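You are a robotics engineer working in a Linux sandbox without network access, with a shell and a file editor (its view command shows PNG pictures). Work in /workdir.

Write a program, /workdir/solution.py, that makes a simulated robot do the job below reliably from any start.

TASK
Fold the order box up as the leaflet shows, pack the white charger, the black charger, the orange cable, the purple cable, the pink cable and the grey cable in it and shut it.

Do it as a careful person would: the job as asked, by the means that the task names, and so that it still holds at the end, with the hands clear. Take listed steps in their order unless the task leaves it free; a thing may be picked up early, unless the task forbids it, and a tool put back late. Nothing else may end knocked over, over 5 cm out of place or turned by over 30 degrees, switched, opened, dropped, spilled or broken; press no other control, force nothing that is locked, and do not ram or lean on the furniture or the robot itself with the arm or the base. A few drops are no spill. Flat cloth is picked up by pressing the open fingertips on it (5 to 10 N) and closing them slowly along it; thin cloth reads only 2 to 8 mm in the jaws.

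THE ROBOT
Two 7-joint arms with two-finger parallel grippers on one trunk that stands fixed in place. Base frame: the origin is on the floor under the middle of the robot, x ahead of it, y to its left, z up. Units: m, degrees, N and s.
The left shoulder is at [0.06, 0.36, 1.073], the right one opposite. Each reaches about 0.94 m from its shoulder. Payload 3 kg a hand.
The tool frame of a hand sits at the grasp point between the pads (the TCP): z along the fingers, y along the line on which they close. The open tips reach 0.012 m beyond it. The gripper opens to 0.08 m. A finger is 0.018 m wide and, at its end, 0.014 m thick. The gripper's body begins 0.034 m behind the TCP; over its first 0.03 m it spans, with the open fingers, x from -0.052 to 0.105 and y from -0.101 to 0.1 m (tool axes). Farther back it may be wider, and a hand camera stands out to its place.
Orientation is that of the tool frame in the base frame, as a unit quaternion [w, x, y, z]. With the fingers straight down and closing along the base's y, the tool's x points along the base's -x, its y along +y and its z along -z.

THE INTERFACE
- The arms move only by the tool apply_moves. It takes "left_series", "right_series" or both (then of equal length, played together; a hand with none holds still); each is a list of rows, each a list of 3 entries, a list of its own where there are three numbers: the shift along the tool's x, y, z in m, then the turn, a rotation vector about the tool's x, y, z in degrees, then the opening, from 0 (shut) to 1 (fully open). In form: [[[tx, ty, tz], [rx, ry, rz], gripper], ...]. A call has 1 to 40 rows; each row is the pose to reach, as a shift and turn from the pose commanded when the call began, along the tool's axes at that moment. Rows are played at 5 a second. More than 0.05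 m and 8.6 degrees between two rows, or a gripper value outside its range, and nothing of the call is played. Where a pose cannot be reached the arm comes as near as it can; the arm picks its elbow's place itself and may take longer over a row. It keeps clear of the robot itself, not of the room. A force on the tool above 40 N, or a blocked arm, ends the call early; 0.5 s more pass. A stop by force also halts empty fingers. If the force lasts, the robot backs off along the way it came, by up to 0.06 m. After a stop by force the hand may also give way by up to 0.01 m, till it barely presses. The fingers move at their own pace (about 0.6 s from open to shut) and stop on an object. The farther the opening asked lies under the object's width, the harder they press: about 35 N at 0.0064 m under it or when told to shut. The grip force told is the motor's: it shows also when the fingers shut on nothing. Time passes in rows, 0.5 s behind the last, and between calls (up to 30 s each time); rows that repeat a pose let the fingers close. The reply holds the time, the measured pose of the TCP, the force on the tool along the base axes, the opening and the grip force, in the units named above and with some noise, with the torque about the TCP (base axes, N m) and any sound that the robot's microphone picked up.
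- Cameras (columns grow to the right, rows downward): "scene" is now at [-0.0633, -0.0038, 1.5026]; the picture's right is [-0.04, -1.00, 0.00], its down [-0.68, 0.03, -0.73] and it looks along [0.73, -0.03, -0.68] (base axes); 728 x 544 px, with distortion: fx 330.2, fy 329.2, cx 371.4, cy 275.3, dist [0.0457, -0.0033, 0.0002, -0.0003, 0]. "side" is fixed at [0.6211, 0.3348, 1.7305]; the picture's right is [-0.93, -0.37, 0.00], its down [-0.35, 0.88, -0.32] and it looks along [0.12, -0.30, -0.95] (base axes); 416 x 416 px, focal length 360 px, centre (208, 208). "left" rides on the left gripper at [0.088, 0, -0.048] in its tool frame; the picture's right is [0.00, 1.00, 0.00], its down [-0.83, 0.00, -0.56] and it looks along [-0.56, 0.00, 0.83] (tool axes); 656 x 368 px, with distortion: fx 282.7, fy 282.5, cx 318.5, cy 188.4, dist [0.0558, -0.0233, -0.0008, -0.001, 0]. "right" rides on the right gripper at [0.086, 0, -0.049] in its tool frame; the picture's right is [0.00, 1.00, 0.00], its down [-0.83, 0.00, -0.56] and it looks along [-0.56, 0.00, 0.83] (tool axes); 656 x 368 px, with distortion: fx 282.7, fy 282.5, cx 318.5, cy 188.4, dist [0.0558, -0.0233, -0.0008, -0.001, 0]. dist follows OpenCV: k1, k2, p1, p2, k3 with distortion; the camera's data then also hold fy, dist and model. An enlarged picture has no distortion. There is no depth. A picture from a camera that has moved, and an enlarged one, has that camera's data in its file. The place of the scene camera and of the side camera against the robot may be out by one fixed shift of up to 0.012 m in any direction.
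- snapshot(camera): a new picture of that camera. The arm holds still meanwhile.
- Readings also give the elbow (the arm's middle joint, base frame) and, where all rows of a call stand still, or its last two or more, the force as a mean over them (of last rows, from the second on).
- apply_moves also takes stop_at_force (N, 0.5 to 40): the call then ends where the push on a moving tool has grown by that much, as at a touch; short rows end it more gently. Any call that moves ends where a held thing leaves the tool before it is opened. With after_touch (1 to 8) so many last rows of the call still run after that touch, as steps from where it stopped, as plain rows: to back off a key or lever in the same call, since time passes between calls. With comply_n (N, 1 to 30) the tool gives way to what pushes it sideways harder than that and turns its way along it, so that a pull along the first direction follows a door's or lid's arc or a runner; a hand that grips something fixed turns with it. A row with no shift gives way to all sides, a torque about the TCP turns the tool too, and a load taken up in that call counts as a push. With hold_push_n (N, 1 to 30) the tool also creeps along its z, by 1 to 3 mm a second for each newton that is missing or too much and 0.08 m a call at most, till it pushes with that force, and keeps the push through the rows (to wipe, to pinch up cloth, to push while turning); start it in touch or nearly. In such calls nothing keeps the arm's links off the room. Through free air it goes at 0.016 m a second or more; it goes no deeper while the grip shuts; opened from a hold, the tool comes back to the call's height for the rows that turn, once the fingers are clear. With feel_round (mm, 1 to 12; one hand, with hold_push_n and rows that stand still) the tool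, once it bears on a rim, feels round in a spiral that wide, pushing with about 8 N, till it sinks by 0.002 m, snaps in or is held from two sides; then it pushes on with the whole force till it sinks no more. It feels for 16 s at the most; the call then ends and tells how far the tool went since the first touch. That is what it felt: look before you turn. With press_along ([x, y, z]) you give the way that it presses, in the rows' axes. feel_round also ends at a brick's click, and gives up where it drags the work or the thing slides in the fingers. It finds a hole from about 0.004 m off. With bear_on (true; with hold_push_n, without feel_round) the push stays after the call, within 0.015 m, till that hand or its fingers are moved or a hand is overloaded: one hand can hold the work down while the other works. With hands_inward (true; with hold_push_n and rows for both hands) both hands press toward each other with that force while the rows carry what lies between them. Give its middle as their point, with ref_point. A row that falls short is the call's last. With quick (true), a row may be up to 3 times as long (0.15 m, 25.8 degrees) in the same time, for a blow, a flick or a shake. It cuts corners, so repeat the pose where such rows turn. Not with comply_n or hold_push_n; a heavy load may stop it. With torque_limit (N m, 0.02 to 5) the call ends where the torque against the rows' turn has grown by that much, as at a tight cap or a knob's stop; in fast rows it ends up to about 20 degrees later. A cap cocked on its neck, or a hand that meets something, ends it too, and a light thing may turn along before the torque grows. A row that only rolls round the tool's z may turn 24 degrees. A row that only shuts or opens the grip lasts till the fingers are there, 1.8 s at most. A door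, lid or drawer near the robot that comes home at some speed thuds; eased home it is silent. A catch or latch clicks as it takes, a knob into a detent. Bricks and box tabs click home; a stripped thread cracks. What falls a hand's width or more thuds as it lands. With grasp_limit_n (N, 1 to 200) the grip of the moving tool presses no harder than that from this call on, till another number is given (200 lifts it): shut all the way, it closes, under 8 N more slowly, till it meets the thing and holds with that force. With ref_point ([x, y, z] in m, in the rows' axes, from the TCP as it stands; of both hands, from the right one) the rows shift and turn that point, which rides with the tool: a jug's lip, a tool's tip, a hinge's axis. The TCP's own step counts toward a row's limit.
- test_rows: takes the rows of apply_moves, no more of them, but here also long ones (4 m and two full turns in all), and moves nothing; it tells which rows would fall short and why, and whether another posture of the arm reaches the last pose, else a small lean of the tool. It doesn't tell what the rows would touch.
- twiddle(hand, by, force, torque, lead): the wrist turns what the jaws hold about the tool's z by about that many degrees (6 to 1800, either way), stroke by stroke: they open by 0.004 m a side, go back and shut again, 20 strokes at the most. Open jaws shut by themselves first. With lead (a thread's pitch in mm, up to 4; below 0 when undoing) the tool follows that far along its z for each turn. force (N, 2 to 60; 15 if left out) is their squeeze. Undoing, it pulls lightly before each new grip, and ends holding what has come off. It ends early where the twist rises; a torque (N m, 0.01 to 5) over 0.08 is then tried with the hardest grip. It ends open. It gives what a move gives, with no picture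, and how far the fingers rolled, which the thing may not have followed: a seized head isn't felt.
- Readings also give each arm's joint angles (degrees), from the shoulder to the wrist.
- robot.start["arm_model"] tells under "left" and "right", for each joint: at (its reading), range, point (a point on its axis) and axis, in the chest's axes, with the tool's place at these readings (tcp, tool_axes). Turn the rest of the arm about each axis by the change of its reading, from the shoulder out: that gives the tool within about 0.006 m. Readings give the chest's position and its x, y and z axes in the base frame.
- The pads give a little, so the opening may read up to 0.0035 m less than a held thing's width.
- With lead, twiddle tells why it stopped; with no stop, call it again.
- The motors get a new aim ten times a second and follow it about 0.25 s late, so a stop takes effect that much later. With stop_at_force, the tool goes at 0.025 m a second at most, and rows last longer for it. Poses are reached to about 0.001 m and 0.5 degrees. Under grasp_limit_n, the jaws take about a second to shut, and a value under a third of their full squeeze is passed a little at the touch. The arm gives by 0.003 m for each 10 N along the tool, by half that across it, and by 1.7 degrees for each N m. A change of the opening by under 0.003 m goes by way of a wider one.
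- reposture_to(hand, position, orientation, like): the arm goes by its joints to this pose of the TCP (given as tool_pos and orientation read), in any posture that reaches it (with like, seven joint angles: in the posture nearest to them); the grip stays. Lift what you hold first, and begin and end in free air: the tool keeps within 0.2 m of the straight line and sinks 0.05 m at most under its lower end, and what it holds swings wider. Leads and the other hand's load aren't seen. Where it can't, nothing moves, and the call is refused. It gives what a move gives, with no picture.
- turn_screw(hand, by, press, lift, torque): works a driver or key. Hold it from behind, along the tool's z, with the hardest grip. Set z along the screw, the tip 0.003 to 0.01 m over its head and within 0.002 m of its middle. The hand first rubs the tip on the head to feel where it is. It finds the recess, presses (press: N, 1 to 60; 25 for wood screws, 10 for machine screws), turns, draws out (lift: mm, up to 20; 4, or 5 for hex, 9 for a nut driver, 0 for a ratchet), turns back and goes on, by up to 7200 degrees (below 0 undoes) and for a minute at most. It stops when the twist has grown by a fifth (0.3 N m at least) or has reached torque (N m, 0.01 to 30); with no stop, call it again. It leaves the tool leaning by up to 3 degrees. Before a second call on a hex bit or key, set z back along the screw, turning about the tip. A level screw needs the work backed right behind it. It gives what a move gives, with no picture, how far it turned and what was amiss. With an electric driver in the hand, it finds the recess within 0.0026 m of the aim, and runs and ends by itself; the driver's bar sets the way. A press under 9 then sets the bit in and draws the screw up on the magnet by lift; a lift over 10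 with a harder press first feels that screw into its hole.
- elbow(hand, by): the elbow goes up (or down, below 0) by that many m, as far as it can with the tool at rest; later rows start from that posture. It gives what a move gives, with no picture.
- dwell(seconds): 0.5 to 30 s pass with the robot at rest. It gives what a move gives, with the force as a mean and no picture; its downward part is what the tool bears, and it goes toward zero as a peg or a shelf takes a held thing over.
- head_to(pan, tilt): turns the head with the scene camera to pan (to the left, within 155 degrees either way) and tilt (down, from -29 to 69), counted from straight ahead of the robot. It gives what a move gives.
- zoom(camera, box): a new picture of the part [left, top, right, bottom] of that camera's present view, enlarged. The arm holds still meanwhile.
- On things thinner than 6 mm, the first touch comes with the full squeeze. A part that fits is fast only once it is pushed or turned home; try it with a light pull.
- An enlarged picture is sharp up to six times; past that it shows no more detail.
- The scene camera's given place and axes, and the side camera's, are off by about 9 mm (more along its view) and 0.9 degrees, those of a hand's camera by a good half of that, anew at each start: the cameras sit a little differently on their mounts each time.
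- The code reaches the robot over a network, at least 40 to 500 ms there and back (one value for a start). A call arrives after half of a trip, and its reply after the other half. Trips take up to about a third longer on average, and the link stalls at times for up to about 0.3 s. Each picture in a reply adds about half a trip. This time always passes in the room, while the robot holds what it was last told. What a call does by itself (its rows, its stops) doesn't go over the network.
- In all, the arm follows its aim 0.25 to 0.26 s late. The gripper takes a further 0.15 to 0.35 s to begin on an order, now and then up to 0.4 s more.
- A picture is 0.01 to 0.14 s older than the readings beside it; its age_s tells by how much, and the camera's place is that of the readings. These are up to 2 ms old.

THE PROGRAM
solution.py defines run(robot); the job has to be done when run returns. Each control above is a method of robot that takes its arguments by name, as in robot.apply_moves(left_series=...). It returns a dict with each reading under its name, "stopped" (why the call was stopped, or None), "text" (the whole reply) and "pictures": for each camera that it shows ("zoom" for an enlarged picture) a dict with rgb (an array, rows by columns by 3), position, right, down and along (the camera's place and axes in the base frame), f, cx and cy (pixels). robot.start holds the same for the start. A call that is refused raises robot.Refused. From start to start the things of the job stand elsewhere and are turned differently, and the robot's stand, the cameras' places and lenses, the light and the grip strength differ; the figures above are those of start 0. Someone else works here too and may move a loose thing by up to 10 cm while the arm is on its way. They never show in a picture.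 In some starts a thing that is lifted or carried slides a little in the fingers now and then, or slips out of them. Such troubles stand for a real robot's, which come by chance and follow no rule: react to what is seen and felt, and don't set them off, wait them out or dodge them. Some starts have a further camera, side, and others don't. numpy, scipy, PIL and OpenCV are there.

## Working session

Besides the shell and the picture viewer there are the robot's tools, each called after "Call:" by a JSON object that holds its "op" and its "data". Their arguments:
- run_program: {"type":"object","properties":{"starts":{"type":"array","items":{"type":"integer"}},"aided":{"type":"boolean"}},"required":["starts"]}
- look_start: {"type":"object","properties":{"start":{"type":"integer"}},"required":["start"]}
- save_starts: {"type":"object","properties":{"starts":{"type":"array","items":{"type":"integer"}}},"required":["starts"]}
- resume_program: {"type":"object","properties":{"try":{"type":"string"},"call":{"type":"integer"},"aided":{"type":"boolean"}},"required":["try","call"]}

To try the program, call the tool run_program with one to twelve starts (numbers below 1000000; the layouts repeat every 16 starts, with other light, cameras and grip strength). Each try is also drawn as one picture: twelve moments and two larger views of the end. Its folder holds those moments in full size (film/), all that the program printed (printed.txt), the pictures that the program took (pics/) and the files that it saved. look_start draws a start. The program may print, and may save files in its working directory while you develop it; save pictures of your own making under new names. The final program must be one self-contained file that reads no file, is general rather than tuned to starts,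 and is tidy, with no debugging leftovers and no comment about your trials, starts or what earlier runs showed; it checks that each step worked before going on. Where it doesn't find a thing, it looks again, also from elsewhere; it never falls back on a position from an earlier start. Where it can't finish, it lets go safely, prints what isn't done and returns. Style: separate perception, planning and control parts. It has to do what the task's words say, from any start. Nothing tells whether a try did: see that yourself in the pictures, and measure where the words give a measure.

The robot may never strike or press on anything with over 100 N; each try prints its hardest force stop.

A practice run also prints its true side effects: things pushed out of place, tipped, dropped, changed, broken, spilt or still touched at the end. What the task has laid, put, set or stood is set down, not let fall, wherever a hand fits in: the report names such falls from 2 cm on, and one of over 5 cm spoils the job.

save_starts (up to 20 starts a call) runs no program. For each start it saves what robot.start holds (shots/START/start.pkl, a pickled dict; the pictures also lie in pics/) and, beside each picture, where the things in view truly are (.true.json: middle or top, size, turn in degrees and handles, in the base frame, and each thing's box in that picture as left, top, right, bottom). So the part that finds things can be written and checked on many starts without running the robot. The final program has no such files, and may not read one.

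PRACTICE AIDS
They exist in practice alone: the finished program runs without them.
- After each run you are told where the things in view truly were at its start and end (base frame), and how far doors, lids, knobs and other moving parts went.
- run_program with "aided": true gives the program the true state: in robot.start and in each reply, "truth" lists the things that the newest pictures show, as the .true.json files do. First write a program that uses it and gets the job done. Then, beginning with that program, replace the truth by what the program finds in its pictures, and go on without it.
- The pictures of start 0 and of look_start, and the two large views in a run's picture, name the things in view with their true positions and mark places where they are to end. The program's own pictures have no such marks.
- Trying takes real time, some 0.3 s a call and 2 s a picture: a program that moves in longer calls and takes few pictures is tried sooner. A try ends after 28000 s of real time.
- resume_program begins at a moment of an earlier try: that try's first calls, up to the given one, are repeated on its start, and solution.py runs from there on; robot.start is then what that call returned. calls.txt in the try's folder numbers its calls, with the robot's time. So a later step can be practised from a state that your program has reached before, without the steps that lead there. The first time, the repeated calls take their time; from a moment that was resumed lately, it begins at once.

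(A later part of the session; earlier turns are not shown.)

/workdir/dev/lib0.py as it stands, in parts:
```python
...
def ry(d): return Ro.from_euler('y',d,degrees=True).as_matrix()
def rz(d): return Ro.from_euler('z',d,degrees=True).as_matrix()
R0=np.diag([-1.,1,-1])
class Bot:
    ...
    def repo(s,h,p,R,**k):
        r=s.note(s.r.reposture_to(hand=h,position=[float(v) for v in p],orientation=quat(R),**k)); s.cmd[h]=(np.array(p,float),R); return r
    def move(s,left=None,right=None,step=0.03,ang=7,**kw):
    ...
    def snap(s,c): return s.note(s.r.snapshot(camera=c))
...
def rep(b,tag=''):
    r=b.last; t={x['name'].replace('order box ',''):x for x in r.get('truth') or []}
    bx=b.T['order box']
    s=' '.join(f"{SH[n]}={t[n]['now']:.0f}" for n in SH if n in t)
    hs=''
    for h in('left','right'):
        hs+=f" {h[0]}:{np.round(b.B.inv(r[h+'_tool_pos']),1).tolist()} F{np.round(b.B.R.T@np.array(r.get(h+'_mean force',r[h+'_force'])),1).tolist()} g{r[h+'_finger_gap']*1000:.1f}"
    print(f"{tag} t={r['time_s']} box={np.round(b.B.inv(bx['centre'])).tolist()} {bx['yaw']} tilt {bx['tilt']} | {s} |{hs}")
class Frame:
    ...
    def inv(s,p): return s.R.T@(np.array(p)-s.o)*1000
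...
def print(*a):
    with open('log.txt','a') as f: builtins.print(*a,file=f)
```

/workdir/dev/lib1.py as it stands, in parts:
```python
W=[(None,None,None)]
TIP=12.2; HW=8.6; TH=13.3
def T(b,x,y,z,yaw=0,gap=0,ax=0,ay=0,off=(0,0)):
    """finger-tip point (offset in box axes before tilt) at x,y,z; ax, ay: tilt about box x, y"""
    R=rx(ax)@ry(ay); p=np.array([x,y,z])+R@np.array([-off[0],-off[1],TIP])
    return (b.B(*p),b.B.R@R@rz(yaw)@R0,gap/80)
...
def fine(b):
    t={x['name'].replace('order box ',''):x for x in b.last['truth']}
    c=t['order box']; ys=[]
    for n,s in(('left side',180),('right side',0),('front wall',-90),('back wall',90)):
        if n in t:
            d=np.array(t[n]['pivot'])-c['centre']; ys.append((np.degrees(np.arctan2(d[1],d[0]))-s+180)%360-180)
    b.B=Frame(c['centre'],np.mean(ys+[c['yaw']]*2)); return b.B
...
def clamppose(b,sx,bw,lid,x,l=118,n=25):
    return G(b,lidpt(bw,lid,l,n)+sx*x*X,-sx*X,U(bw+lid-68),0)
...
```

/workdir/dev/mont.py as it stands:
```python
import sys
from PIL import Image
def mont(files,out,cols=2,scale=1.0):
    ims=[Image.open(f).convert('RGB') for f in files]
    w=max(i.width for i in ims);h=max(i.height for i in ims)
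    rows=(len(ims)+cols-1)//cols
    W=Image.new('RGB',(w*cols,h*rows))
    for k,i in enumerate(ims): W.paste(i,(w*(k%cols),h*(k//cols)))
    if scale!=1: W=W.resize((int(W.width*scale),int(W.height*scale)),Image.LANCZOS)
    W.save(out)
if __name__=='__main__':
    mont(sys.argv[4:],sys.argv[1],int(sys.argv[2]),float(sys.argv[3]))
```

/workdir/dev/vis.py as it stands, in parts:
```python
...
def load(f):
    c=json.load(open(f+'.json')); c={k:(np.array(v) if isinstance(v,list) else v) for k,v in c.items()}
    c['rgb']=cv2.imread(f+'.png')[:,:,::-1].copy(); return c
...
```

```bash
cd /workdir; dev/lg; d=$(ls -d runs/*|tail -1); python dev/mont.py /tmp/m.png 4 0.55 $d/pics/*scene*.png $d/pics/*left*.png $d/pics/*right*.png
```

```text
s t=314.2 box=[0,0,2] 17 | LFE=90 RFE=90 LBE=92 RBE=92 FW=89 WT=89 IW=90 | l:[1.5,135.4,81.1] F[-0.4,0.2,-1.4] g80.1 r:[0.8,-83.8,22.3] F[0.5,0.5,-0.1] g23.7
[-40.7,22.1,12.8,160.9,76.2,84.7,-91.3]
moved t=326.4 box=[1,3,2] 70 | LS=89 RS=89 LFE=90 RFE=90 LBE=91 FW=90 WT=89 IW=92 | l:[109.3,356.3,121.4] F[-0.2,-0,0.1] g80.1 r:[-43.1,-81.2,36.3] F[-0.2,0.2,0.1] g9.4
at flap t=328.7 box=[0,0,2] 70 | LS=89 LFE=90 RFE=90 FW=90 WT=89 IW=92 | l:[66.3,328.8,1.8] F[0.7,-0.3,0.7] g50.1 r:[-44.5,-83.6,36.3] F[0.3,-0.9,-0.3] g9.4
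[-35.8,50.8,15,146.7,82.2,75.7,-104.4]
pinched t=331 box=[0,0,2] 70 | LS=89 LFE=90 RFE=90 FW=90 WT=89 IW=92 | l:[66.7,328.9,1.8] F[0,0.1,-0] g2.9 r:[-44.4,-83.5,36.1] F[-0.2,-0.1,-0] g9.4
bw90 t=335.7 box=[0,0,2] 70 | LS=89 LFE=90 RFE=90 FW=90 WT=89 IW=92 FL=-1 | l:[67.6,76.7,244.2] F[0.1,0.3,-0] g2.9 r:[-44.3,-83.9,36.2] F[-0.2,-0.3,0.2] g9.4
[-18.4,21.2,28.5,113.4,46.3,70.6,56.1]
no lid None [  1.0737  79.1129 215.    ]
fl119 t=343.2 box=[0,2,2] 70 | LS=89 LFE=90 FW=90 WT=89 IW=92 LID=20 RW=-9 FL=113 | l:[67.6,187.8,173.9] F[-2,-4.3,0.8] g2.5 r:[-43.2,-81.8,36.2] F[1.6,4.6,0.6] g9.4
[-16.3,41.8,22.7,103.9,34.5,106.5,115.1]
bw,lid 35.82419480819938 20
rel t=348.1 box=[0,-1,2] 70 | LS=89 RS=89 LFE=90 RFE=90 LBE=91 FW=90 WT=89 IW=92 | l:[157.5,192.7,247.9] F[0.5,-0,-0.2] g23.9 r:[-44.3,-83.8,36.2] F[0.5,-0.1,-0.1] g9.4
free t=351.8 box=[1,0,1] 70 | LS=89 LFE=90 LBE=91 WT=87 IW=92 LID=5 RW=-1 FL=60 | l:[158.1,192.5,247.7] F[-0.1,0.3,-1] g23.9 r:[-198.7,-19,175.8] F[-0.5,-0.2,0.2] g60.3
bw,lid 29.370572681895947 4.7
[-0.1,33.6,19,154.2,126.8,85.3,-67.2]
[-47.2,53.2,31,113.1,38.3,87.8,-26.3]
wings t=364.1 box=[0,0,2] 70 | LS=89 LBE=91 RBE=92 BW=28 LID=6 FL=60 | l:[118.8,215.4,81.4] F[0.1,-0.1,0.9] g2.5 r:[-118.7,213.4,81.4] F[0.1,0.1,-0.2] g2.7
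w105 t=369.4 box=[-3,-2,4] 69 tilt 1 | RS=89 LBE=91 RBE=92 BW=28 LID=6 LW=1 RW=103 FL=60 | l:[78.5,193.7,110.3] F[1.9,0.8,1] g2.5 r:[-119.5,213.1,81.1] F[-1.8,-0.4,-0.3] g2.7
[0.5,26.9,26.6,118.8,-22.7,74.9,17]
rel t=375.5 box=[-1,-0,1] 70 | LS=89 LBE=91 RBE=92 BW=29 LID=5 RW=53 FL=60 | l:[190.9,212.3,81.9] F[0.1,-0.1,0.7] g0.1 r:[-118.9,213.3,81.4] F[-0.5,0.6,0.4] g2.7
w105 t=380.9 box=[4,-1,4] 71 tilt 1 | LS=89 LBE=91 RBE=92 BW=27 LID=7 LW=102 RW=52 FL=60 | l:[191.7,212.5,81.5] F[-0.1,0.3,0.1] g0.1 r:[-77.7,193.4,109.8] F[0.1,0.2,0.8] g2.7
[32.6,35.2,9.5,101.9,15.9,74.4,48.6]
rel t=387.1 box=[-2,0,1] 70 | LS=89 LBE=91 RBE=92 BW=29 LID=5 LW=52 RW=52 FL=60 | l:[191.8,212.5,81.5] F[1,-0.9,0.5] g0.1 r:[-192,212.5,82.1] F[0.1,0.3,-0.8] g0.2
end t=387.1 box=[-2,0,1] 70 | LS=89 LBE=91 RBE=92 BW=29 LID=5 LW=52 RW=52 FL=60 | l:[191.8,212.5,81.5] F[1,-0.9,0.5] g0.1 r:[-192,212.5,82.1] F[0.1,0.3,-0.8] g0.2
bw,lid 29.2 4.7
185 387.2 s snapshot
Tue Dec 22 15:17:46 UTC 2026
```

View /tmp/m.png

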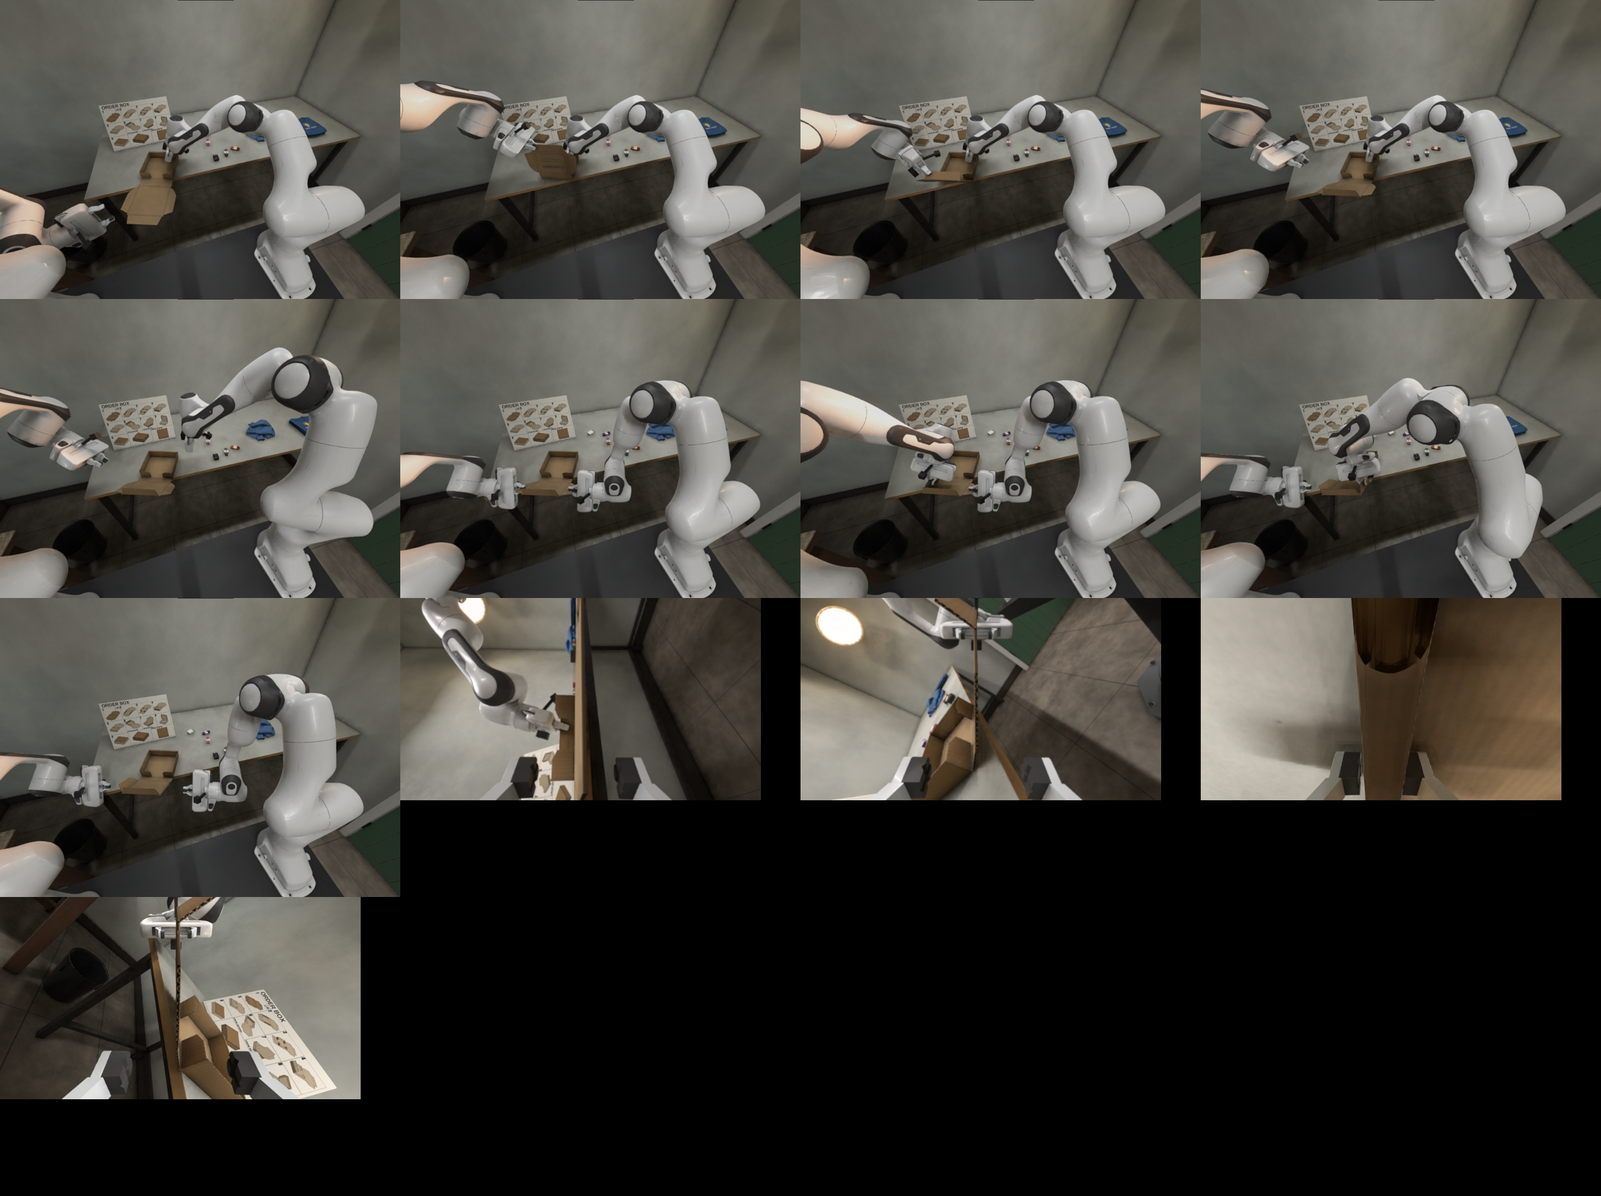

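```bash
cd /workdir; python - <<'E'
import json
for t in json.load(open('shots/2/pics/000_scene.true.json'))['things']:
    if 'order' not in t['name']: print(t)
E
cat > dev/e12.py <<'E'
def H(p,z,yaw,gap,tilt=0):
    R=rz(yaw)@ry(-tilt)@R0
    return (np.array([p[0],p[1],0.74+z/1000])-R[:,2]*TIP/1000,R,gap/80)
def run(robot):
    b=Bot(robot); b.snap('scene'); fine(b); rep(b,'s')
    items={'white':((0.91,-0.201),-64),'black':((0.62,-0.296),-2),'orange':((0.661,-0.453),-118),'purple':((0.867,-0.306),-79),'pink':((0.776,-0.293),168),'grey':((0.639,-0.378),163)}
    slots={'white':(0,-36),'black':(0,42),'orange':(-48,-36),'purple':(48,-36),'pink':(-48,42),'grey':(48,42)}
    b.move(right=[(b.cmd['right'][0]+[0,-0.05,0.15],None,None)])
    b.repo('right',*H((0.6,-0.2),150,0,60)[:2])
    def pick(p,yaw,tilt=0,gap=55):
        b.move(right=[H(p,90,yaw,gap,tilt)],step=0.045,ang=8.4); b.snap('right')
        b.move(right=[H(p,20,yaw,gap,tilt),H(p,5,yaw,gap,tilt),W[0],H(p,5,yaw,0,tilt)]+W*2+[H(p,90,yaw,0,tilt)]); print('gap',b.last['right_finger_gap'],b.last['right_force'])
    for n,(p,yaw) in items.items():
        yaw=(yaw+90)%180-90
        if n in('white','purple'):
            y2=yaw+90; t=20 if n=='white' else 8
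            pick(p,y2,t,80); p=(0.74,-0.17); yaw=-40
            b.move(right=[H(p,90,50,0,t),H(p,15,50,0,t),H(p,5.5,50,0,t),W[0],H(p,5.5,50,80,t)]+W*2+[H(p,90,50,80,t)])
        pick(p,yaw)
        x,y=slots[n]; g=b.last['right_finger_gap']*1000+6; k=dict(yaw=-90,ay=-np.sign(x)*5)
        b.move(right=[T(b,x,y,90,**k),T(b,x,y,25,**k),T(b,x,y,10,**k)]+W*3); rep(b,n)
        b.move(right=[T(b,x,y,10,gap=g,**k)]+W*2+[T(b,x*0.9,y,90,gap=g,**k)]); b.snap('right'); rep(b,n)
        print({k[:3]:(np.round(b.B.inv(t['centre'])).tolist(),t['yaw']) for k,t in b.T.items() if 'cable' in k or 'charger' in k})
E
cat dev/lib0.py dev/lib1.py dev/e12.py > solution.py
```

```text
{'name': 'white charger', 'centre': [0.91, -0.201, 0.752], 'size': [0.059, 0.034, 0.024], 'yaw': -64.0, 'tilt': 0, 'foot_top_z': [0.74, 0.764], 'box': [340, 239, 355, 249]}
{'name': 'black charger', 'centre': [0.62, -0.296, 0.752], 'size': [0.059, 0.034, 0.024], 'yaw': -2.0, 'tilt': 0, 'foot_top_z': [0.74, 0.764], 'box': [387, 279, 399, 294]}
{'name': 'orange cable', 'centre': [0.661, -0.453, 0.749], 'size': [0.066, 0.027, 0.018], 'yaw': -118.0, 'tilt': 0, 'foot_top_z': [0.74, 0.758], 'box': [418, 266, 437, 275]}
{'name': 'purple cable', 'centre': [0.867, -0.306, 0.749], 'size': [0.066, 0.027, 0.018], 'yaw': -79.0, 'tilt': 0, 'foot_top_z': [0.74, 0.758], 'box': [367, 241, 382, 250]}
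{'name': 'pink cable', 'centre': [0.776, -0.293, 0.749], 'size': [0.066, 0.027, 0.018], 'yaw': 168.0, 'tilt': 0, 'foot_top_z': [0.74, 0.758], 'box': [375, 253, 382, 266]}
{'name': 'grey cable', 'centre': [0.639, -0.378, 0.749], 'size': [0.066, 0.027, 0.018], 'yaw': 163.0, 'tilt': 0, 'foot_top_z': [0.74, 0.758], 'box': [407, 271, 415, 285]}
```

Call:
{"op": "resume_program", "data": {"try": "034_start2", "call": 185, "aided": true}}

```text
start 2: the program ran to its end; ended at 495 s after 47 calls; force stops 0; side effects: none; picture: runs/035_start2/film.png
truly, at the start (base frame, m): order box middle [0.726, 0.013, 0.741], turned 8.0 degrees; white charger middle [0.91, -0.201, 0.752], turned -64.0 degrees; order box inside top [0.725, 0.014, 0.743], turned 8.0 degrees; black charger middle [0.62, -0.296, 0.752], turned -2.0 degrees; orange cable middle [0.661, -0.453, 0.749], turned -118.0 degrees; purple cable middle [0.867, -0.306, 0.749], turned -79.0 degrees; pink cable middle [0.776, -0.293, 0.749], turned 168.0 degrees; grey cable middle [0.639, -0.378, 0.749], turned 163.0 degrees; order box left back ear middle [0.595, 0.106, 0.741], turned to 0.0 degrees (shut 90.0, open 0.0); order box left side middle [0.61, -0.004, 0.741], turned to 0.0 degrees (shut 90.0, open 0.0); order box left lid wing middle [0.589, 0.217, 0.741], turned to 0.0 degrees (shut 90.0, open 0.0); order box left front ear middle [0.626, -0.115, 0.741], turned to -0.0 degrees (shut 90.0, open 0.0); order box back wall middle [0.71, 0.123, 0.741], turned to -0.0 degrees (shut 90.0, open 0.0); order box lid middle [0.695, 0.229, 0.741], turned to 0.0 degrees (shut 90.0, open 0.0); order box inner wall middle [0.75, -0.154, 0.741], turned to -0.0 degrees (shut 90.0,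 open 0.0); order box front wall middle [0.742, -0.098, 0.741], turned to -0.0 degrees (shut 90.0, open 0.0)
truly, at the end (base frame, m): order box middle [0.638, 0.05, 0.741], turned 70.0 degrees; white charger middle [0.91, -0.201, 0.752], turned -64.0 degrees; order box inside top [0.636, 0.051, 0.743], turned 70.0 degrees; black charger middle [0.597, 0.07, 0.755], turned -20.0 degrees; orange cable middle [0.654, -0.01, 0.752], turned 161.0 degrees; purple cable middle [0.689, 0.085, 0.752], turned -20.0 degrees; pink cable middle [0.581, 0.017, 0.752], turned 160.0 degrees; grey cable middle [0.614, 0.113, 0.752], turned 159.0 degrees; order box right back ear middle [0.582, 0.138, 0.767], turned to 92.0 degrees (shut 90.0, open 0.0); order box right lid wing middle [0.489, 0.208, 0.825], turned to 52.4 degrees (shut 90.0, open 0.0); order box right side middle [0.669, 0.137, 0.767], turned to 89.1 degrees (shut 90.0, open 0.0); order box back wall middle [0.536, 0.087, 0.754], turned to 28.7 degrees (shut 90.0, open 0.0); order box left back ear middle [0.539, 0.018, 0.767], turned to 91.4 degrees (shut 90.0, open 0.0); order box wall top middle [0.717, 0.022, 0.792], turned to 87.4 degrees (shut 90.0, open 0.0); order box right front ear middle [0.738, 0.081, 0.767], turned to 89.6 degrees (shut 90.0, open 0.0); order box inner wall middle [0.713, 0.023, 0.767], turned to 91.8 degrees (shut 90.0, open 0.0)
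truly, parts that move: order box left back ear turns from 90 (shut) to 0 (open) degrees: 0 at the start, 0 to 91.5 on the way, 91.4 at the end; order box left side turns from 90 (shut) to 0 (open) degrees: 0 at the start, 0 to 89.2 on the way, 89 at the end; order box left lid wing turns from 90 (shut) to 0 (open) degrees: 0 at the start, -0.3 to 102.3 on the way, 52.1 at the end; order box left front ear turns from 90 (shut) to 0 (open) degrees: -0 at the start, -0 to 89.6 on the way, 89.6 at the end; order box back wall turns from 90 (shut) to 0 (open) degrees: -0 at the start, -0 to 29.4 on the way, 28.7 at the end; order box lid turns from 90 (shut) to 0 (open) degrees: 0 at the start, 0 to 20 on the way, 4.4 at the end; order box inner wall turns from 90 (shut) to 0 (open) degrees: -0 at the start, -0 to 91.9 on the way, 91.8 at the end; order box front wall turns from 90 (shut) to 0 (open) degrees: -0 at the start, -0 to 89.6 on the way, 89.4 at the end
```

```bash
cd /workdir; dev/lg; d=$(ls -d runs/*|tail -1); python dev/mont.py /tmp/m.png 3 0.7 $d/pics/*right*.png
```

```text
s t=387.2 box=[0,0,1] 70 | LS=89 LBE=91 RBE=92 BW=29 LID=5 LW=52 RW=52 FL=60 | l:[193.8,212.1,81.5] F[-0.1,0.3,-1.4] g0 r:[-190,211.9,82.3] F[0.2,-0.8,0.7] g0
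   txt: ['right hand out of reach,approached as far as the arm can: row 3 (row 3: the arm is stretched; short by 0.009 m and 0 degrees)']
   STOP short
gap 0.0798 [0.7,-0.2,-0.4]
gap 0 [0.6,-0.2,-0.4]
white t=412.8 box=[0,0,1] 70 | LS=89 RS=89 LFE=90 RFE=90 FW=89 WT=87 IW=92 RW=52 | l:[193.9,212.2,81.5] F[-0.1,0.1,-0.1] g0 r:[-0.8,-36.2,24.2] F[-0.1,-0,-0.3] g0
white t=415 box=[0,0,1] 70 | LS=89 RS=89 LFE=90 RFE=90 FW=89 WT=87 IW=92 RW=52 | l:[193.8,212.1,81.4] F[0.1,-0.1,0.1] g0 r:[-2,-34,104.1] F[0.8,-0,-0.5] g6.1
{'whi': ([-144,-343,12],-64),'bla': ([-332,-103,12],-2),'ora': ([-465,-195,9],-118),'pur': ([-257,-338,9],-79),'pin': ([-276,-248,9],168),'gre': ([-402,-148,9],163)}
gap 0.0336 [0.3,-0.5,-0.6]
black t=425.4 box=[0,0,1] 70 | LS=89 RS=89 LBE=91 RBE=92 WT=87 IW=92 BW=29 RW=52 | l:[193.7,212.1,81.5] F[0.4,0,0.3] g0 r:[-0.5,42.6,23.6] F[-0,-0,-0.5] g33.9
black t=427.5 box=[0,0,1] 70 | LS=89 RS=89 LBE=91 RBE=92 WT=87 IW=92 BW=29 RW=52 | l:[193.7,212,81.4] F[-0.1,-0.4,0.6] g0 r:[-3,42.7,102.9] F[-0.5,-0.5,-0.5] g39.5
{'whi': ([-144,-343,12],-64),'bla': ([-0,45,15],-20),'ora': ([-465,-195,9],-118),'pur': ([-257,-338,9],-79),'pin': ([-276,-248,9],168),'gre': ([-402,-148,9],163)}
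gap 0.0264 [0.9,0.2,-0.5]
orange t=439.8 box=[0,0,1] 70 | LS=89 LFE=90 RFE=90 LBE=91 FW=89 WT=87 IW=92 RW=52 | l:[193.9,212.2,81.5] F[-0.1,-0.1,0] g0 r:[-49.6,-36.2,24.6] F[0.1,0,-0.3] g26.4
orange t=441.7 box=[-2,-1,1] 70 | LS=89 LFE=90 RFE=90 LBE=91 FW=89 WT=87 IW=92 RW=52 | l:[194,212.2,81.4] F[-0.3,0.3,-0.2] g0 r:[-45.7,-38.3,103.8] F[0.2,-0.6,0.1] g32.3
{'whi': ([-144,-343,12],-64),'bla': ([-1,44,15],-21),'ora': ([-53,-36,12],160),'pur': ([-257,-338,9],-79),'pin': ([-276,-248,9],168),'gre': ([-402,-148,9],163)}
gap 0.0652 [1.1,0.5,0.3]
gap 0.0266 [-0.9,1.4,0.3]
purple t=464.7 box=[-2,-1,1] 70 | RS=89 LFE=90 RFE=90 RBE=92 FW=89 WT=87 IW=92 RW=52 | l:[193.8,212.1,81.5] F[0.1,-0.1,-0.1] g0 r:[48.4,-35.8,24.8] F[0.2,-0,-0.1] g26.6
purple t=466.9 box=[0,-1,1] 70 | RS=89 LFE=90 RFE=90 RBE=92 FW=89 WT=87 IW=92 RW=52 | l:[193.9,212.1,81.3] F[0,0.5,-0.1] g0 r:[42.5,-34.3,103.1] F[0.3,0.1,0] g32.1
{'whi': ([-144,-343,12],-64),'bla': ([0,44,15],-20),'ora': ([-51,-36,12],161),'pur': ([51,-37,12],-20),'pin': ([-276,-248,9],168),'gre': ([-402,-148,9],163)}
gap 0.0264 [0.1,-0.9,-0.8]
pink t=478 box=[0,-1,1] 70 | LS=89 LFE=90 LBE=91 RBE=92 WT=87 IW=92 BW=29 RW=52 | l:[193.8,212.3,81.6] F[-0.3,0.1,0] g0 r:[-47.8,42.4,23.2] F[-0.2,-0,-0.1] g26.4
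pink t=480 box=[-1,-1,1] 70 | LS=89 LFE=90 LBE=91 RBE=92 WT=87 IW=92 BW=29 RW=52 | l:[193.9,212.3,81.5] F[-1,-0.2,-0.5] g0 r:[-43,40.8,103.2] F[-0.2,-0.4,-0.5] g32.3
{'whi': ([-144,-343,12],-64),'bla': ([6,44,15],-19),'ora': ([-52,-37,12],161),'pur': ([49,-36,12],-20),'pin': ([-51,41,12],160),'gre': ([-402,-148,9],163)}
gap 0.0263 [-0.4,0.5,-1]
grey t=491.7 box=[-1,-1,1] 70 | RS=89 RFE=90 LBE=91 RBE=92 WT=87 IW=92 BW=29 RW=52 | l:[193.4,212.9,81.9] F[-0.1,-0.3,-0] g0 r:[48.1,41.3,41.3] F[-2.1,4.8,27.6] g26.3
grey t=494.4 box=[-1,-1,1] 70 | RS=89 RFE=90 LBE=91 RBE=92 WT=87 IW=92 BW=29 RW=52 | l:[193.9,212.3,81.4] F[-0.6,0.3,0.2] g0 r:[41.9,39.7,102.7] F[0.1,0.7,0.2] g32
{'whi': ([-144,-343,12],-64),'bla': ([4,44,15],-20),'ora': ([-52,-37,12],161),'pur': ([50,-37,12],-20),'pin': ([-51,41,12],160),'gre': ([50,43,12],159)}
232 494.4 s snapshot
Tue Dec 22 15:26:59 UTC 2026
```

View /tmp/m.png

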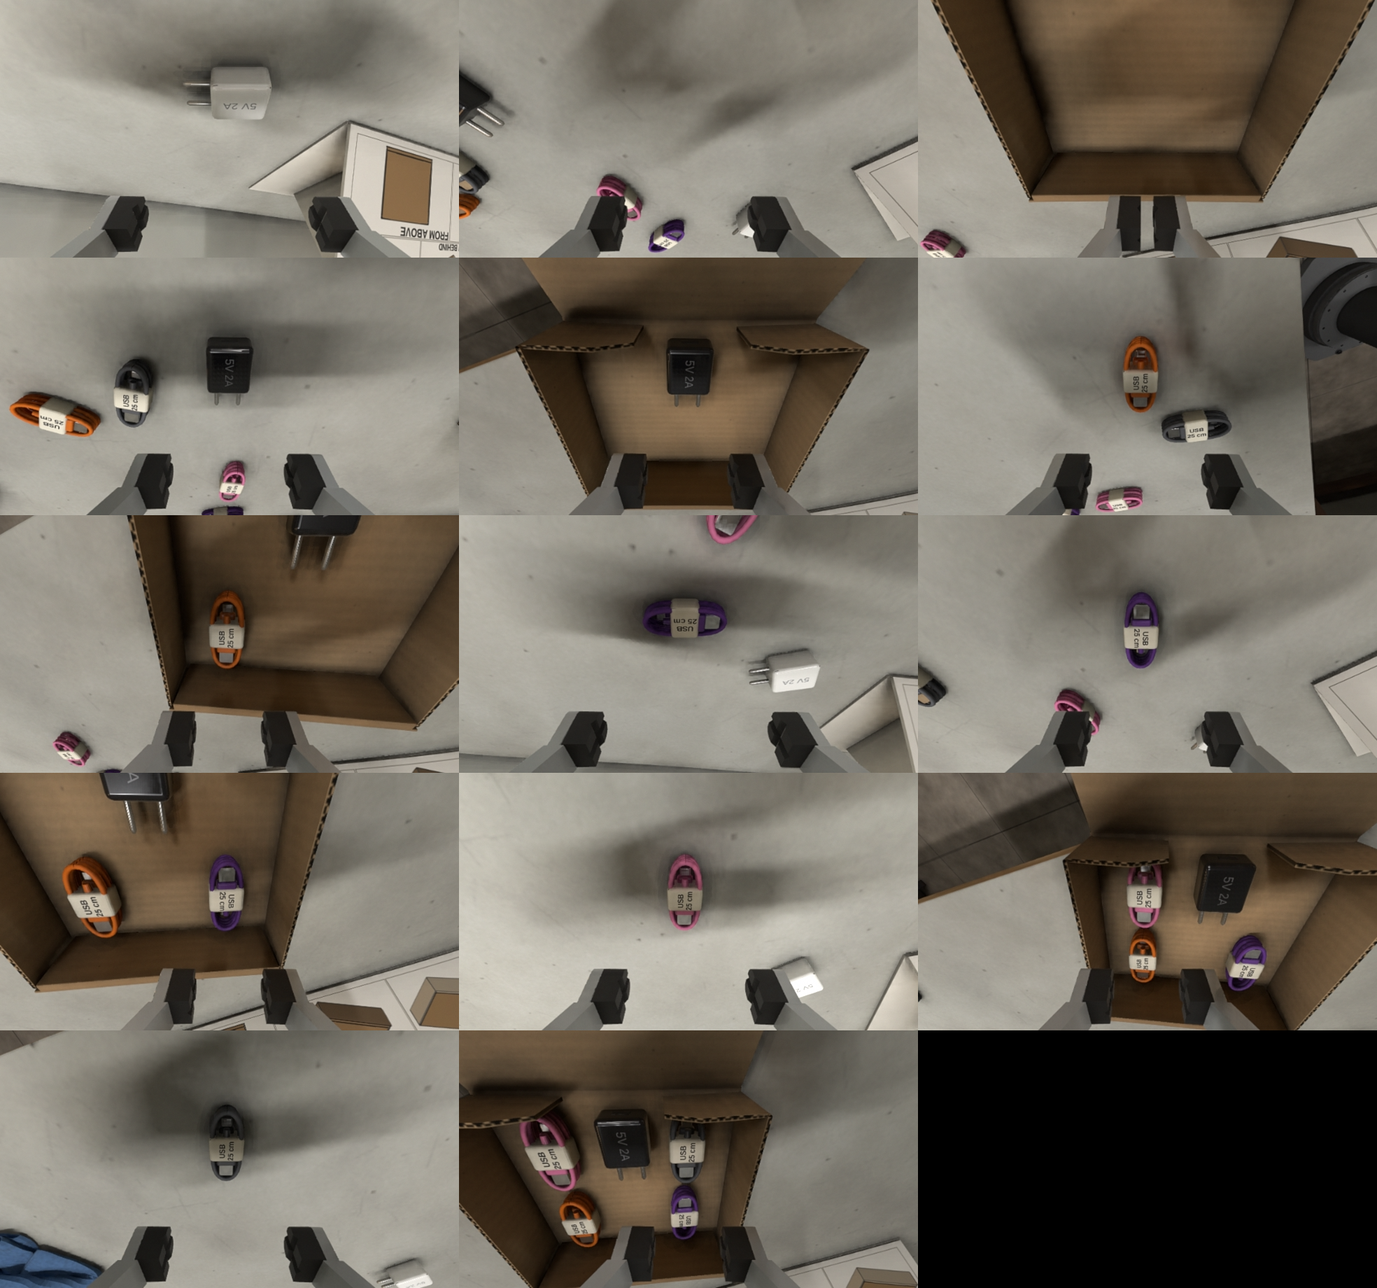

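```bash
cd /workdir; cat > dev/e13.py <<'E'
def run(robot):
    b=Bot(robot); b.snap('scene'); fine(b); rep(b,'s')
    bw,lid=28.7,4.4
    b.move(right=[T(b,-150,40,200,yaw=-90)])
    P=lambda bw,lid,x,**k: dict(left=[clamppose(b,1,bw,lid,x,**k)],right=[clamppose(b,-1,bw,lid,x,**k)])
    def PP(L,w=2): return dict(left=[clamppose(b,1,*a) for a in L]+W*w,right=[clamppose(b,-1,*a) for a in L]+W*w)
    b.repo('right',*clamppose(b,-1,bw,lid,190)[:2],like=[0,33,19,154,126,85,-120]); print(b.last['right_joint angles'])
    b.move(**PP([(bw,lid,125)]),ang=20); b.snap('left'); b.snap('right')
    b.move(**PP([(bw,lid,86)]),step=0.005); b.snap('scene'); rep(b,'clamp')
    b.move(**PP([(a,lid+(a-30)/6,86) for a in range(35,91,5)])); b.snap('side'); rep(b,'up')
    b.move(**PP([(90,a,86) for a in range(20,41,5)])); b.snap('side'); rep(b,'40'); b.snap('left'); b.snap('right')
    b.move(**PP([(90,a,86) for a in range(44,69,4)])); b.snap('side'); rep(b,'68'); b.snap('scene'); print(b.last['left_joint angles'],b.last['right_joint angles'])
    b.move(**PP([(90,68,95),(90,68,130)]),step=0.01); b.snap('side'); rep(b,'rel'); b.snap('left'); b.snap('right'); b.snap('scene'); rep(b,'rel')
E
cat dev/lib0.py dev/lib1.py dev/e13.py > solution.py
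```

```text
(no output)
```

Call:
{"op": "resume_program", "data": {"try": "035_start2", "call": 232, "aided": true}}

```text
start 2: the program crashed; ended at 502 s after 4 calls; force stops 0; side effects: none; picture: runs/036_start2/film.png
truly, at the start (base frame, m): order box middle [0.726, 0.013, 0.741], turned 8.0 degrees; white charger middle [0.91, -0.201, 0.752], turned -64.0 degrees; order box inside top [0.725, 0.014, 0.743], turned 8.0 degrees; black charger middle [0.62, -0.296, 0.752], turned -2.0 degrees; orange cable middle [0.661, -0.453, 0.749], turned -118.0 degrees; purple cable middle [0.867, -0.306, 0.749], turned -79.0 degrees; pink cable middle [0.776, -0.293, 0.749], turned 168.0 degrees; grey cable middle [0.639, -0.378, 0.749], turned 163.0 degrees; order box left back ear middle [0.595, 0.106, 0.741], turned to 0.0 degrees (shut 90.0, open 0.0); order box left side middle [0.61, -0.004, 0.741], turned to 0.0 degrees (shut 90.0, open 0.0); order box left lid wing middle [0.589, 0.217, 0.741], turned to 0.0 degrees (shut 90.0, open 0.0); order box left front ear middle [0.626, -0.115, 0.741], turned to -0.0 degrees (shut 90.0, open 0.0); order box back wall middle [0.71, 0.123, 0.741], turned to -0.0 degrees (shut 90.0, open 0.0); order box lid middle [0.695, 0.229, 0.741], turned to 0.0 degrees (shut 90.0, open 0.0); order box inner wall middle [0.75, -0.154, 0.741], turned to -0.0 degrees (shut 90.0, open 0.0); order box front wall middle [0.742, -0.098, 0.741], turned to -0.0 degrees (shut 90.0, open 0.0)
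truly, at the end (base frame, m): order box middle [0.638, 0.05, 0.741], turned 70.0 degrees; white charger middle [0.91, -0.201, 0.752], turned -64.0 degrees; order box inside top [0.636, 0.051, 0.743], turned 70.0 degrees; black charger middle [0.597, 0.07, 0.755], turned -20.0 degrees; orange cable middle [0.654, -0.01, 0.752], turned 161.0 degrees; purple cable middle [0.689, 0.085, 0.752], turned -20.0 degrees; pink cable middle [0.581, 0.017, 0.752], turned 160.0 degrees; grey cable middle [0.614, 0.113, 0.752], turned 159.0 degrees; order box right lid wing middle [0.489, 0.208, 0.825], turned to 52.4 degrees (shut 90.0, open 0.0); order box left lid wing middle [0.423, 0.022, 0.825], turned to 52.1 degrees (shut 90.0, open 0.0); order box right back ear middle [0.582, 0.138, 0.767], turned to 92.0 degrees (shut 90.0, open 0.0); order box lid middle [0.451, 0.117, 0.81], turned to 4.4 degrees (shut 90.0, open 0.0); order box left back ear middle [0.539, 0.018, 0.767], turned to 91.4 degrees (shut 90.0, open 0.0); order box lid flap middle [0.387, 0.14, 0.875], turned to 59.8 degrees (shut 90.0, open 0.0); order box back wall middle [0.536, 0.087, 0.754], turned to 28.7 degrees (shut 90.0, open 0.0); order box right side middle [0.669, 0.137, 0.767], turned to 89.1 degrees (shut 90.0, open 0.0)
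truly, parts that move: order box left back ear turns from 90 (shut) to 0 (open) degrees: 0 at the start, 0 to 91.4 on the way, 91.4 at the end; order box left side turns from 90 (shut) to 0 (open) degrees: 0 at the start, 0 to 89.1 on the way, 89 at the end; order box left lid wing turns from 90 (shut) to 0 (open) degrees: 0 at the start, 0 to 52.2 on the way, 52.1 at the end; order box left front ear turns from 90 (shut) to 0 (open) degrees: -0 at the start, -0 to -0 on the way, -0 at the end; order box back wall turns from 90 (shut) to 0 (open) degrees: -0 at the start, -0 to 29.2 on the way, 28.7 at the end; order box lid turns from 90 (shut) to 0 (open) degrees: 0 at the start, 0 to 4.7 on the way, 4.4 at the end; order box inner wall turns from 90 (shut) to 0 (open) degrees: -0 at the start, -0 to 91.8 on the way, 91.8 at the end; order box front wall turns from 90 (shut) to 0 (open) degrees: -0 at the start, -0 to 89.4 on the way, 89.4 at the end
Traceback (most recent call last):
  File "solution.py", line 242, in run
    b.move(**PP([(bw,lid,125)]),ang=20); b.snap('left'); b.snap('right')
    ~~~~~~^^^^^^^^^^^^^^^^^^^^^^^^^^^^^
  File "solution.py", line 48, in move
    r=s.note(s.r.apply_moves(**args,**kw))
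             ~~~~~~~~~~~~~~~^^^^^^^^^^^^^
Refused: row 1 steps farther than a row can; nothing moved
```

```bash
cd /workdir; dev/lg; d=$(ls -d runs/*|tail -1); python dev/mont.py /tmp/m.png 4 0.55 $d/pics/*scene*.png $d/pics/*side*.png $d/pics/*left*.png
```

```text
s t=494.4 box=[0,0,1] 70 | RS=89 RFE=90 LBE=91 RBE=92 WT=87 IW=92 BW=29 RW=52 | l:[194.7,213.2,81.3] F[-1,0.2,0] g0 r:[42.6,40.8,103.2] F[-0.4,0.3,-0.2] g32.1
[7.8,24.6,12,159.4,128.9,88.1,-130.7]
235 501.7 s reposture_to
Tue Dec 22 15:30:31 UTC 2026Traceback (most recent call last):
  File "/workdir/dev/mont.py", line 12, in <module>
    mont(sys.argv[4:],sys.argv[1],int(sys.argv[2]),float(sys.argv[3]))
    ~~~~^^^^^^^^^^^^^^^^^^^^^^^^^^^^^^^^^^^^^^^^^^^^^^^^^^^^^^^^^^^^^^
  File "/workdir/dev/mont.py", line 4, in mont
    ims=[Image.open(f).convert('RGB') for f in files]
         ~~~~~~~~~~^^^
    fp = builtins.open(filename, "rb")
FileNotFoundError: [Errno 2] No such file or directory: 'runs/036_start2/pics/*side*.png'
```

View /tmp/m.png

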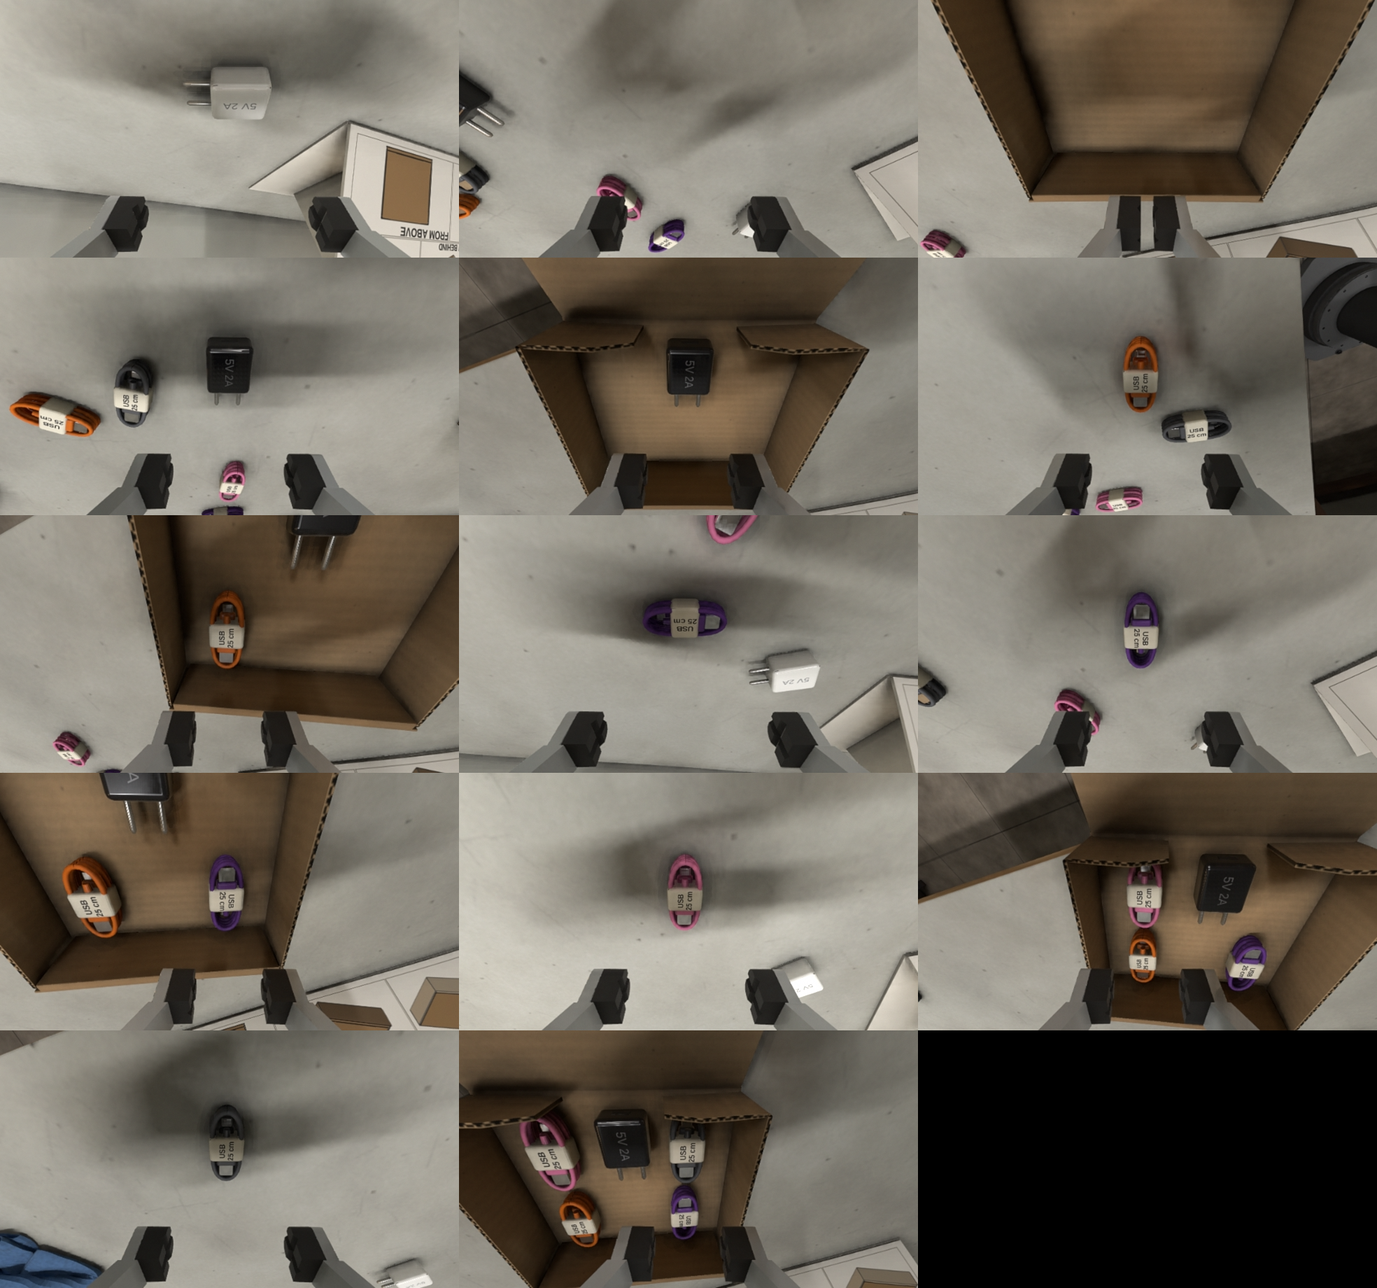

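```bash
cd /workdir; sed -i 's/PP(\[(bw,lid,125)\]),ang=20/PP([(bw,lid,170),(bw,lid,125)]),ang=8/' dev/e13.py; cat dev/lib0.py dev/lib1.py dev/e13.py > solution.py
```

```text
(no output)
```

Call:
{"op": "resume_program", "data": {"try": "035_start2", "call": 232, "aided": true}}

```text
start 2: the program ran to its end; ended at 517 s after 22 calls; force stops 2, the hardest at 40 N; side effects: none; picture: runs/037_start2/film.png
truly, at the start (base frame, m): order box middle [0.726, 0.013, 0.741], turned 8.0 degrees; white charger middle [0.91, -0.201, 0.752], turned -64.0 degrees; order box inside top [0.725, 0.014, 0.743], turned 8.0 degrees; black charger middle [0.62, -0.296, 0.752], turned -2.0 degrees; orange cable middle [0.661, -0.453, 0.749], turned -118.0 degrees; purple cable middle [0.867, -0.306, 0.749], turned -79.0 degrees; pink cable middle [0.776, -0.293, 0.749], turned 168.0 degrees; grey cable middle [0.639, -0.378, 0.749], turned 163.0 degrees; order box left back ear middle [0.595, 0.106, 0.741], turned to 0.0 degrees (shut 90.0, open 0.0); order box left side middle [0.61, -0.004, 0.741], turned to 0.0 degrees (shut 90.0, open 0.0); order box left lid wing middle [0.589, 0.217, 0.741], turned to 0.0 degrees (shut 90.0, open 0.0); order box left front ear middle [0.626, -0.115, 0.741], turned to -0.0 degrees (shut 90.0, open 0.0); order box back wall middle [0.71, 0.123, 0.741], turned to -0.0 degrees (shut 90.0, open 0.0); order box lid middle [0.695, 0.229, 0.741], turned to 0.0 degrees (shut 90.0, open 0.0); order box inner wall middle [0.75, -0.154, 0.741], turned to -0.0 degrees (shut 90.0, open 0.0); order box front wall middle [0.742, -0.098, 0.741], turned to -0.0 degrees (shut 90.0, open 0.0)
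truly, at the end (base frame, m): order box middle [0.66, 0.032, 0.741], turned 69.0 degrees; white charger middle [0.91, -0.201, 0.752], turned -64.0 degrees; order box inside top [0.659, 0.033, 0.743], turned 69.0 degrees; black charger middle [0.62, 0.053, 0.755], turned -20.0 degrees; orange cable middle [0.677, -0.027, 0.752], turned 160.0 degrees; purple cable middle [0.712, 0.067, 0.752], turned -20.0 degrees; pink cable middle [0.606, -0.001, 0.752], turned 159.0 degrees; grey cable middle [0.639, 0.096, 0.752], turned 159.0 degrees; order box left side middle [0.628, -0.054, 0.767], turned to 88.9 degrees (shut 90.0, open 0.0); order box right side middle [0.692, 0.118, 0.767], turned to 89.0 degrees (shut 90.0, open 0.0); order box left back ear middle [0.561, 0.001, 0.767], turned to 92.6 degrees (shut 90.0, open 0.0); order box right back ear middle [0.606, 0.121, 0.767], turned to 93.2 degrees (shut 90.0, open 0.0); order box wall top middle [0.738, 0.003, 0.792], turned to 87.3 degrees (shut 90.0, open 0.0); order box inner wall middle [0.735, 0.004, 0.767], turned to 91.9 degrees (shut 90.0, open 0.0); order box front wall middle [0.742, 0.002, 0.767], turned to 89.4 degrees (shut 90.0, open 0.0); order box back wall middle [0.558, 0.071, 0.752], turned to 24.1 degrees (shut 90.0, open 0.0)
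truly, parts that move: order box left back ear turns from 90 (shut) to 0 (open) degrees: 0 at the start, 0 to 92.6 on the way, 92.6 at the end; order box left side turns from 90 (shut) to 0 (open) degrees: 0 at the start, 0 to 89 on the way, 88.9 at the end; order box left lid wing turns from 90 (shut) to 0 (open) degrees: 0 at the start, 0 to 93.9 on the way, 93.3 at the end; order box left front ear turns from 90 (shut) to 0 (open) degrees: -0 at the start, -0 to -0 on the way, -0 at the end; order box back wall turns from 90 (shut) to 0 (open) degrees: -0 at the start, -0 to 28.7 on the way, 24.1 at the end; order box lid turns from 90 (shut) to 0 (open) degrees: 0 at the start, 0 to 47.2 on the way, 47.2 at the end; order box inner wall turns from 90 (shut) to 0 (open) degrees: -0 at the start, -0 to 91.9 on the way, 91.9 at the end; order box front wall turns from 90 (shut) to 0 (open) degrees: -0 at the start, -0 to 89.4 on the way, 89.4 at the end
```

```bash
cd /workdir; dev/lg; d=$(ls -d runs/*|tail -1); python dev/mont.py /tmp/m.png 4 0.5 $d/pics/*scene*.png $d/pics/*side*.png $d/pics/*left*.png
```

```text
s t=494.4 box=[0,0,1] 70 | RS=89 RFE=90 LBE=91 RBE=92 WT=87 IW=92 BW=29 RW=52 | l:[194.8,212.9,81.6] F[-0.1,0.5,-1.3] g0 r:[42.5,41,103.2] F[0.1,-0.5,0.6] g32.1
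[7.8,25,12,159.3,128.8,88.4,-131.2]
   STOP stopped in row 4 (left hand): the force on the tool passed its limit at 40 N (the readings are from after the stop); the commanded pose is now the measured one
   STOP stopped in row 5 (left hand): the force on the tool passed its limit at 40 N (the readings are from after the stop); the commanded pose is now the measured one
clamp t=504.6 box=[0,0,1] 70 | RS=89 LBE=91 RBE=92 BW=29 LID=4 LW=52 RW=52 FL=60 | l:[178.9,220.3,89.4] F[1.5,0.3,-0.2] g0 r:[-183.2,215.3,109.5] F[-0.1,0.4,-0.3] g0
up t=509.1 box=[-3,-27,1] 69 | LS=89 RS=89 LBE=91 RBE=92 LID=18 LW=94 RW=91 FL=60 | l:[98.8,32.9,162.1] F[3,-0.2,1.5] g0 r:[-99.5,33.1,162.5] F[-2.5,0.1,1.3] g0
40 t=511.2 box=[-2,-26,1] 69 | LS=89 RS=89 LBE=91 RBE=92 LID=47 LW=93 RW=89 FL=60 | l:[99.7,-8.4,127.5] F[2.7,-1.3,1.4] g0 r:[-100.3,-8.5,126.3] F[-2.5,0,0.5] g0
68 t=513.9 box=[-9,-27,1] 69 | LS=89 RS=89 LBE=93 RBE=93 FW=89 WT=87 IW=92 BW=24 | l:[98.6,-31.6,73.1] F[0,0.3,0] g0 r:[-98.8,-32.8,73.1] F[-0.2,0.3,0] g0
[-16.6,76.4,29.9,64.6,50,89.9,48.4] [-4,49.3,18.8,112.1,113.5,68.8,12.1]
rel t=516.1 box=[-9,-27,1] 69 | LS=89 RS=89 LBE=93 RBE=93 FW=89 WT=87 IW=92 BW=24 | l:[142.1,-30.6,73.7] F[0.3,0.1,-0] g0 r:[-141.7,-31.1,73.1] F[-0.1,0.2,-0.1] g0
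rel t=516.1 box=[-9,-27,1] 69 | LS=89 RS=89 LBE=93 RBE=93 FW=89 WT=87 IW=92 BW=24 | l:[142.1,-30.6,73.7] F[0.3,0.1,-0] g0 r:[-141.7,-31.1,73.1] F[-0.1,0.2,-0.1] g0
254 516.5 s snapshot
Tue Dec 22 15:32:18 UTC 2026
```

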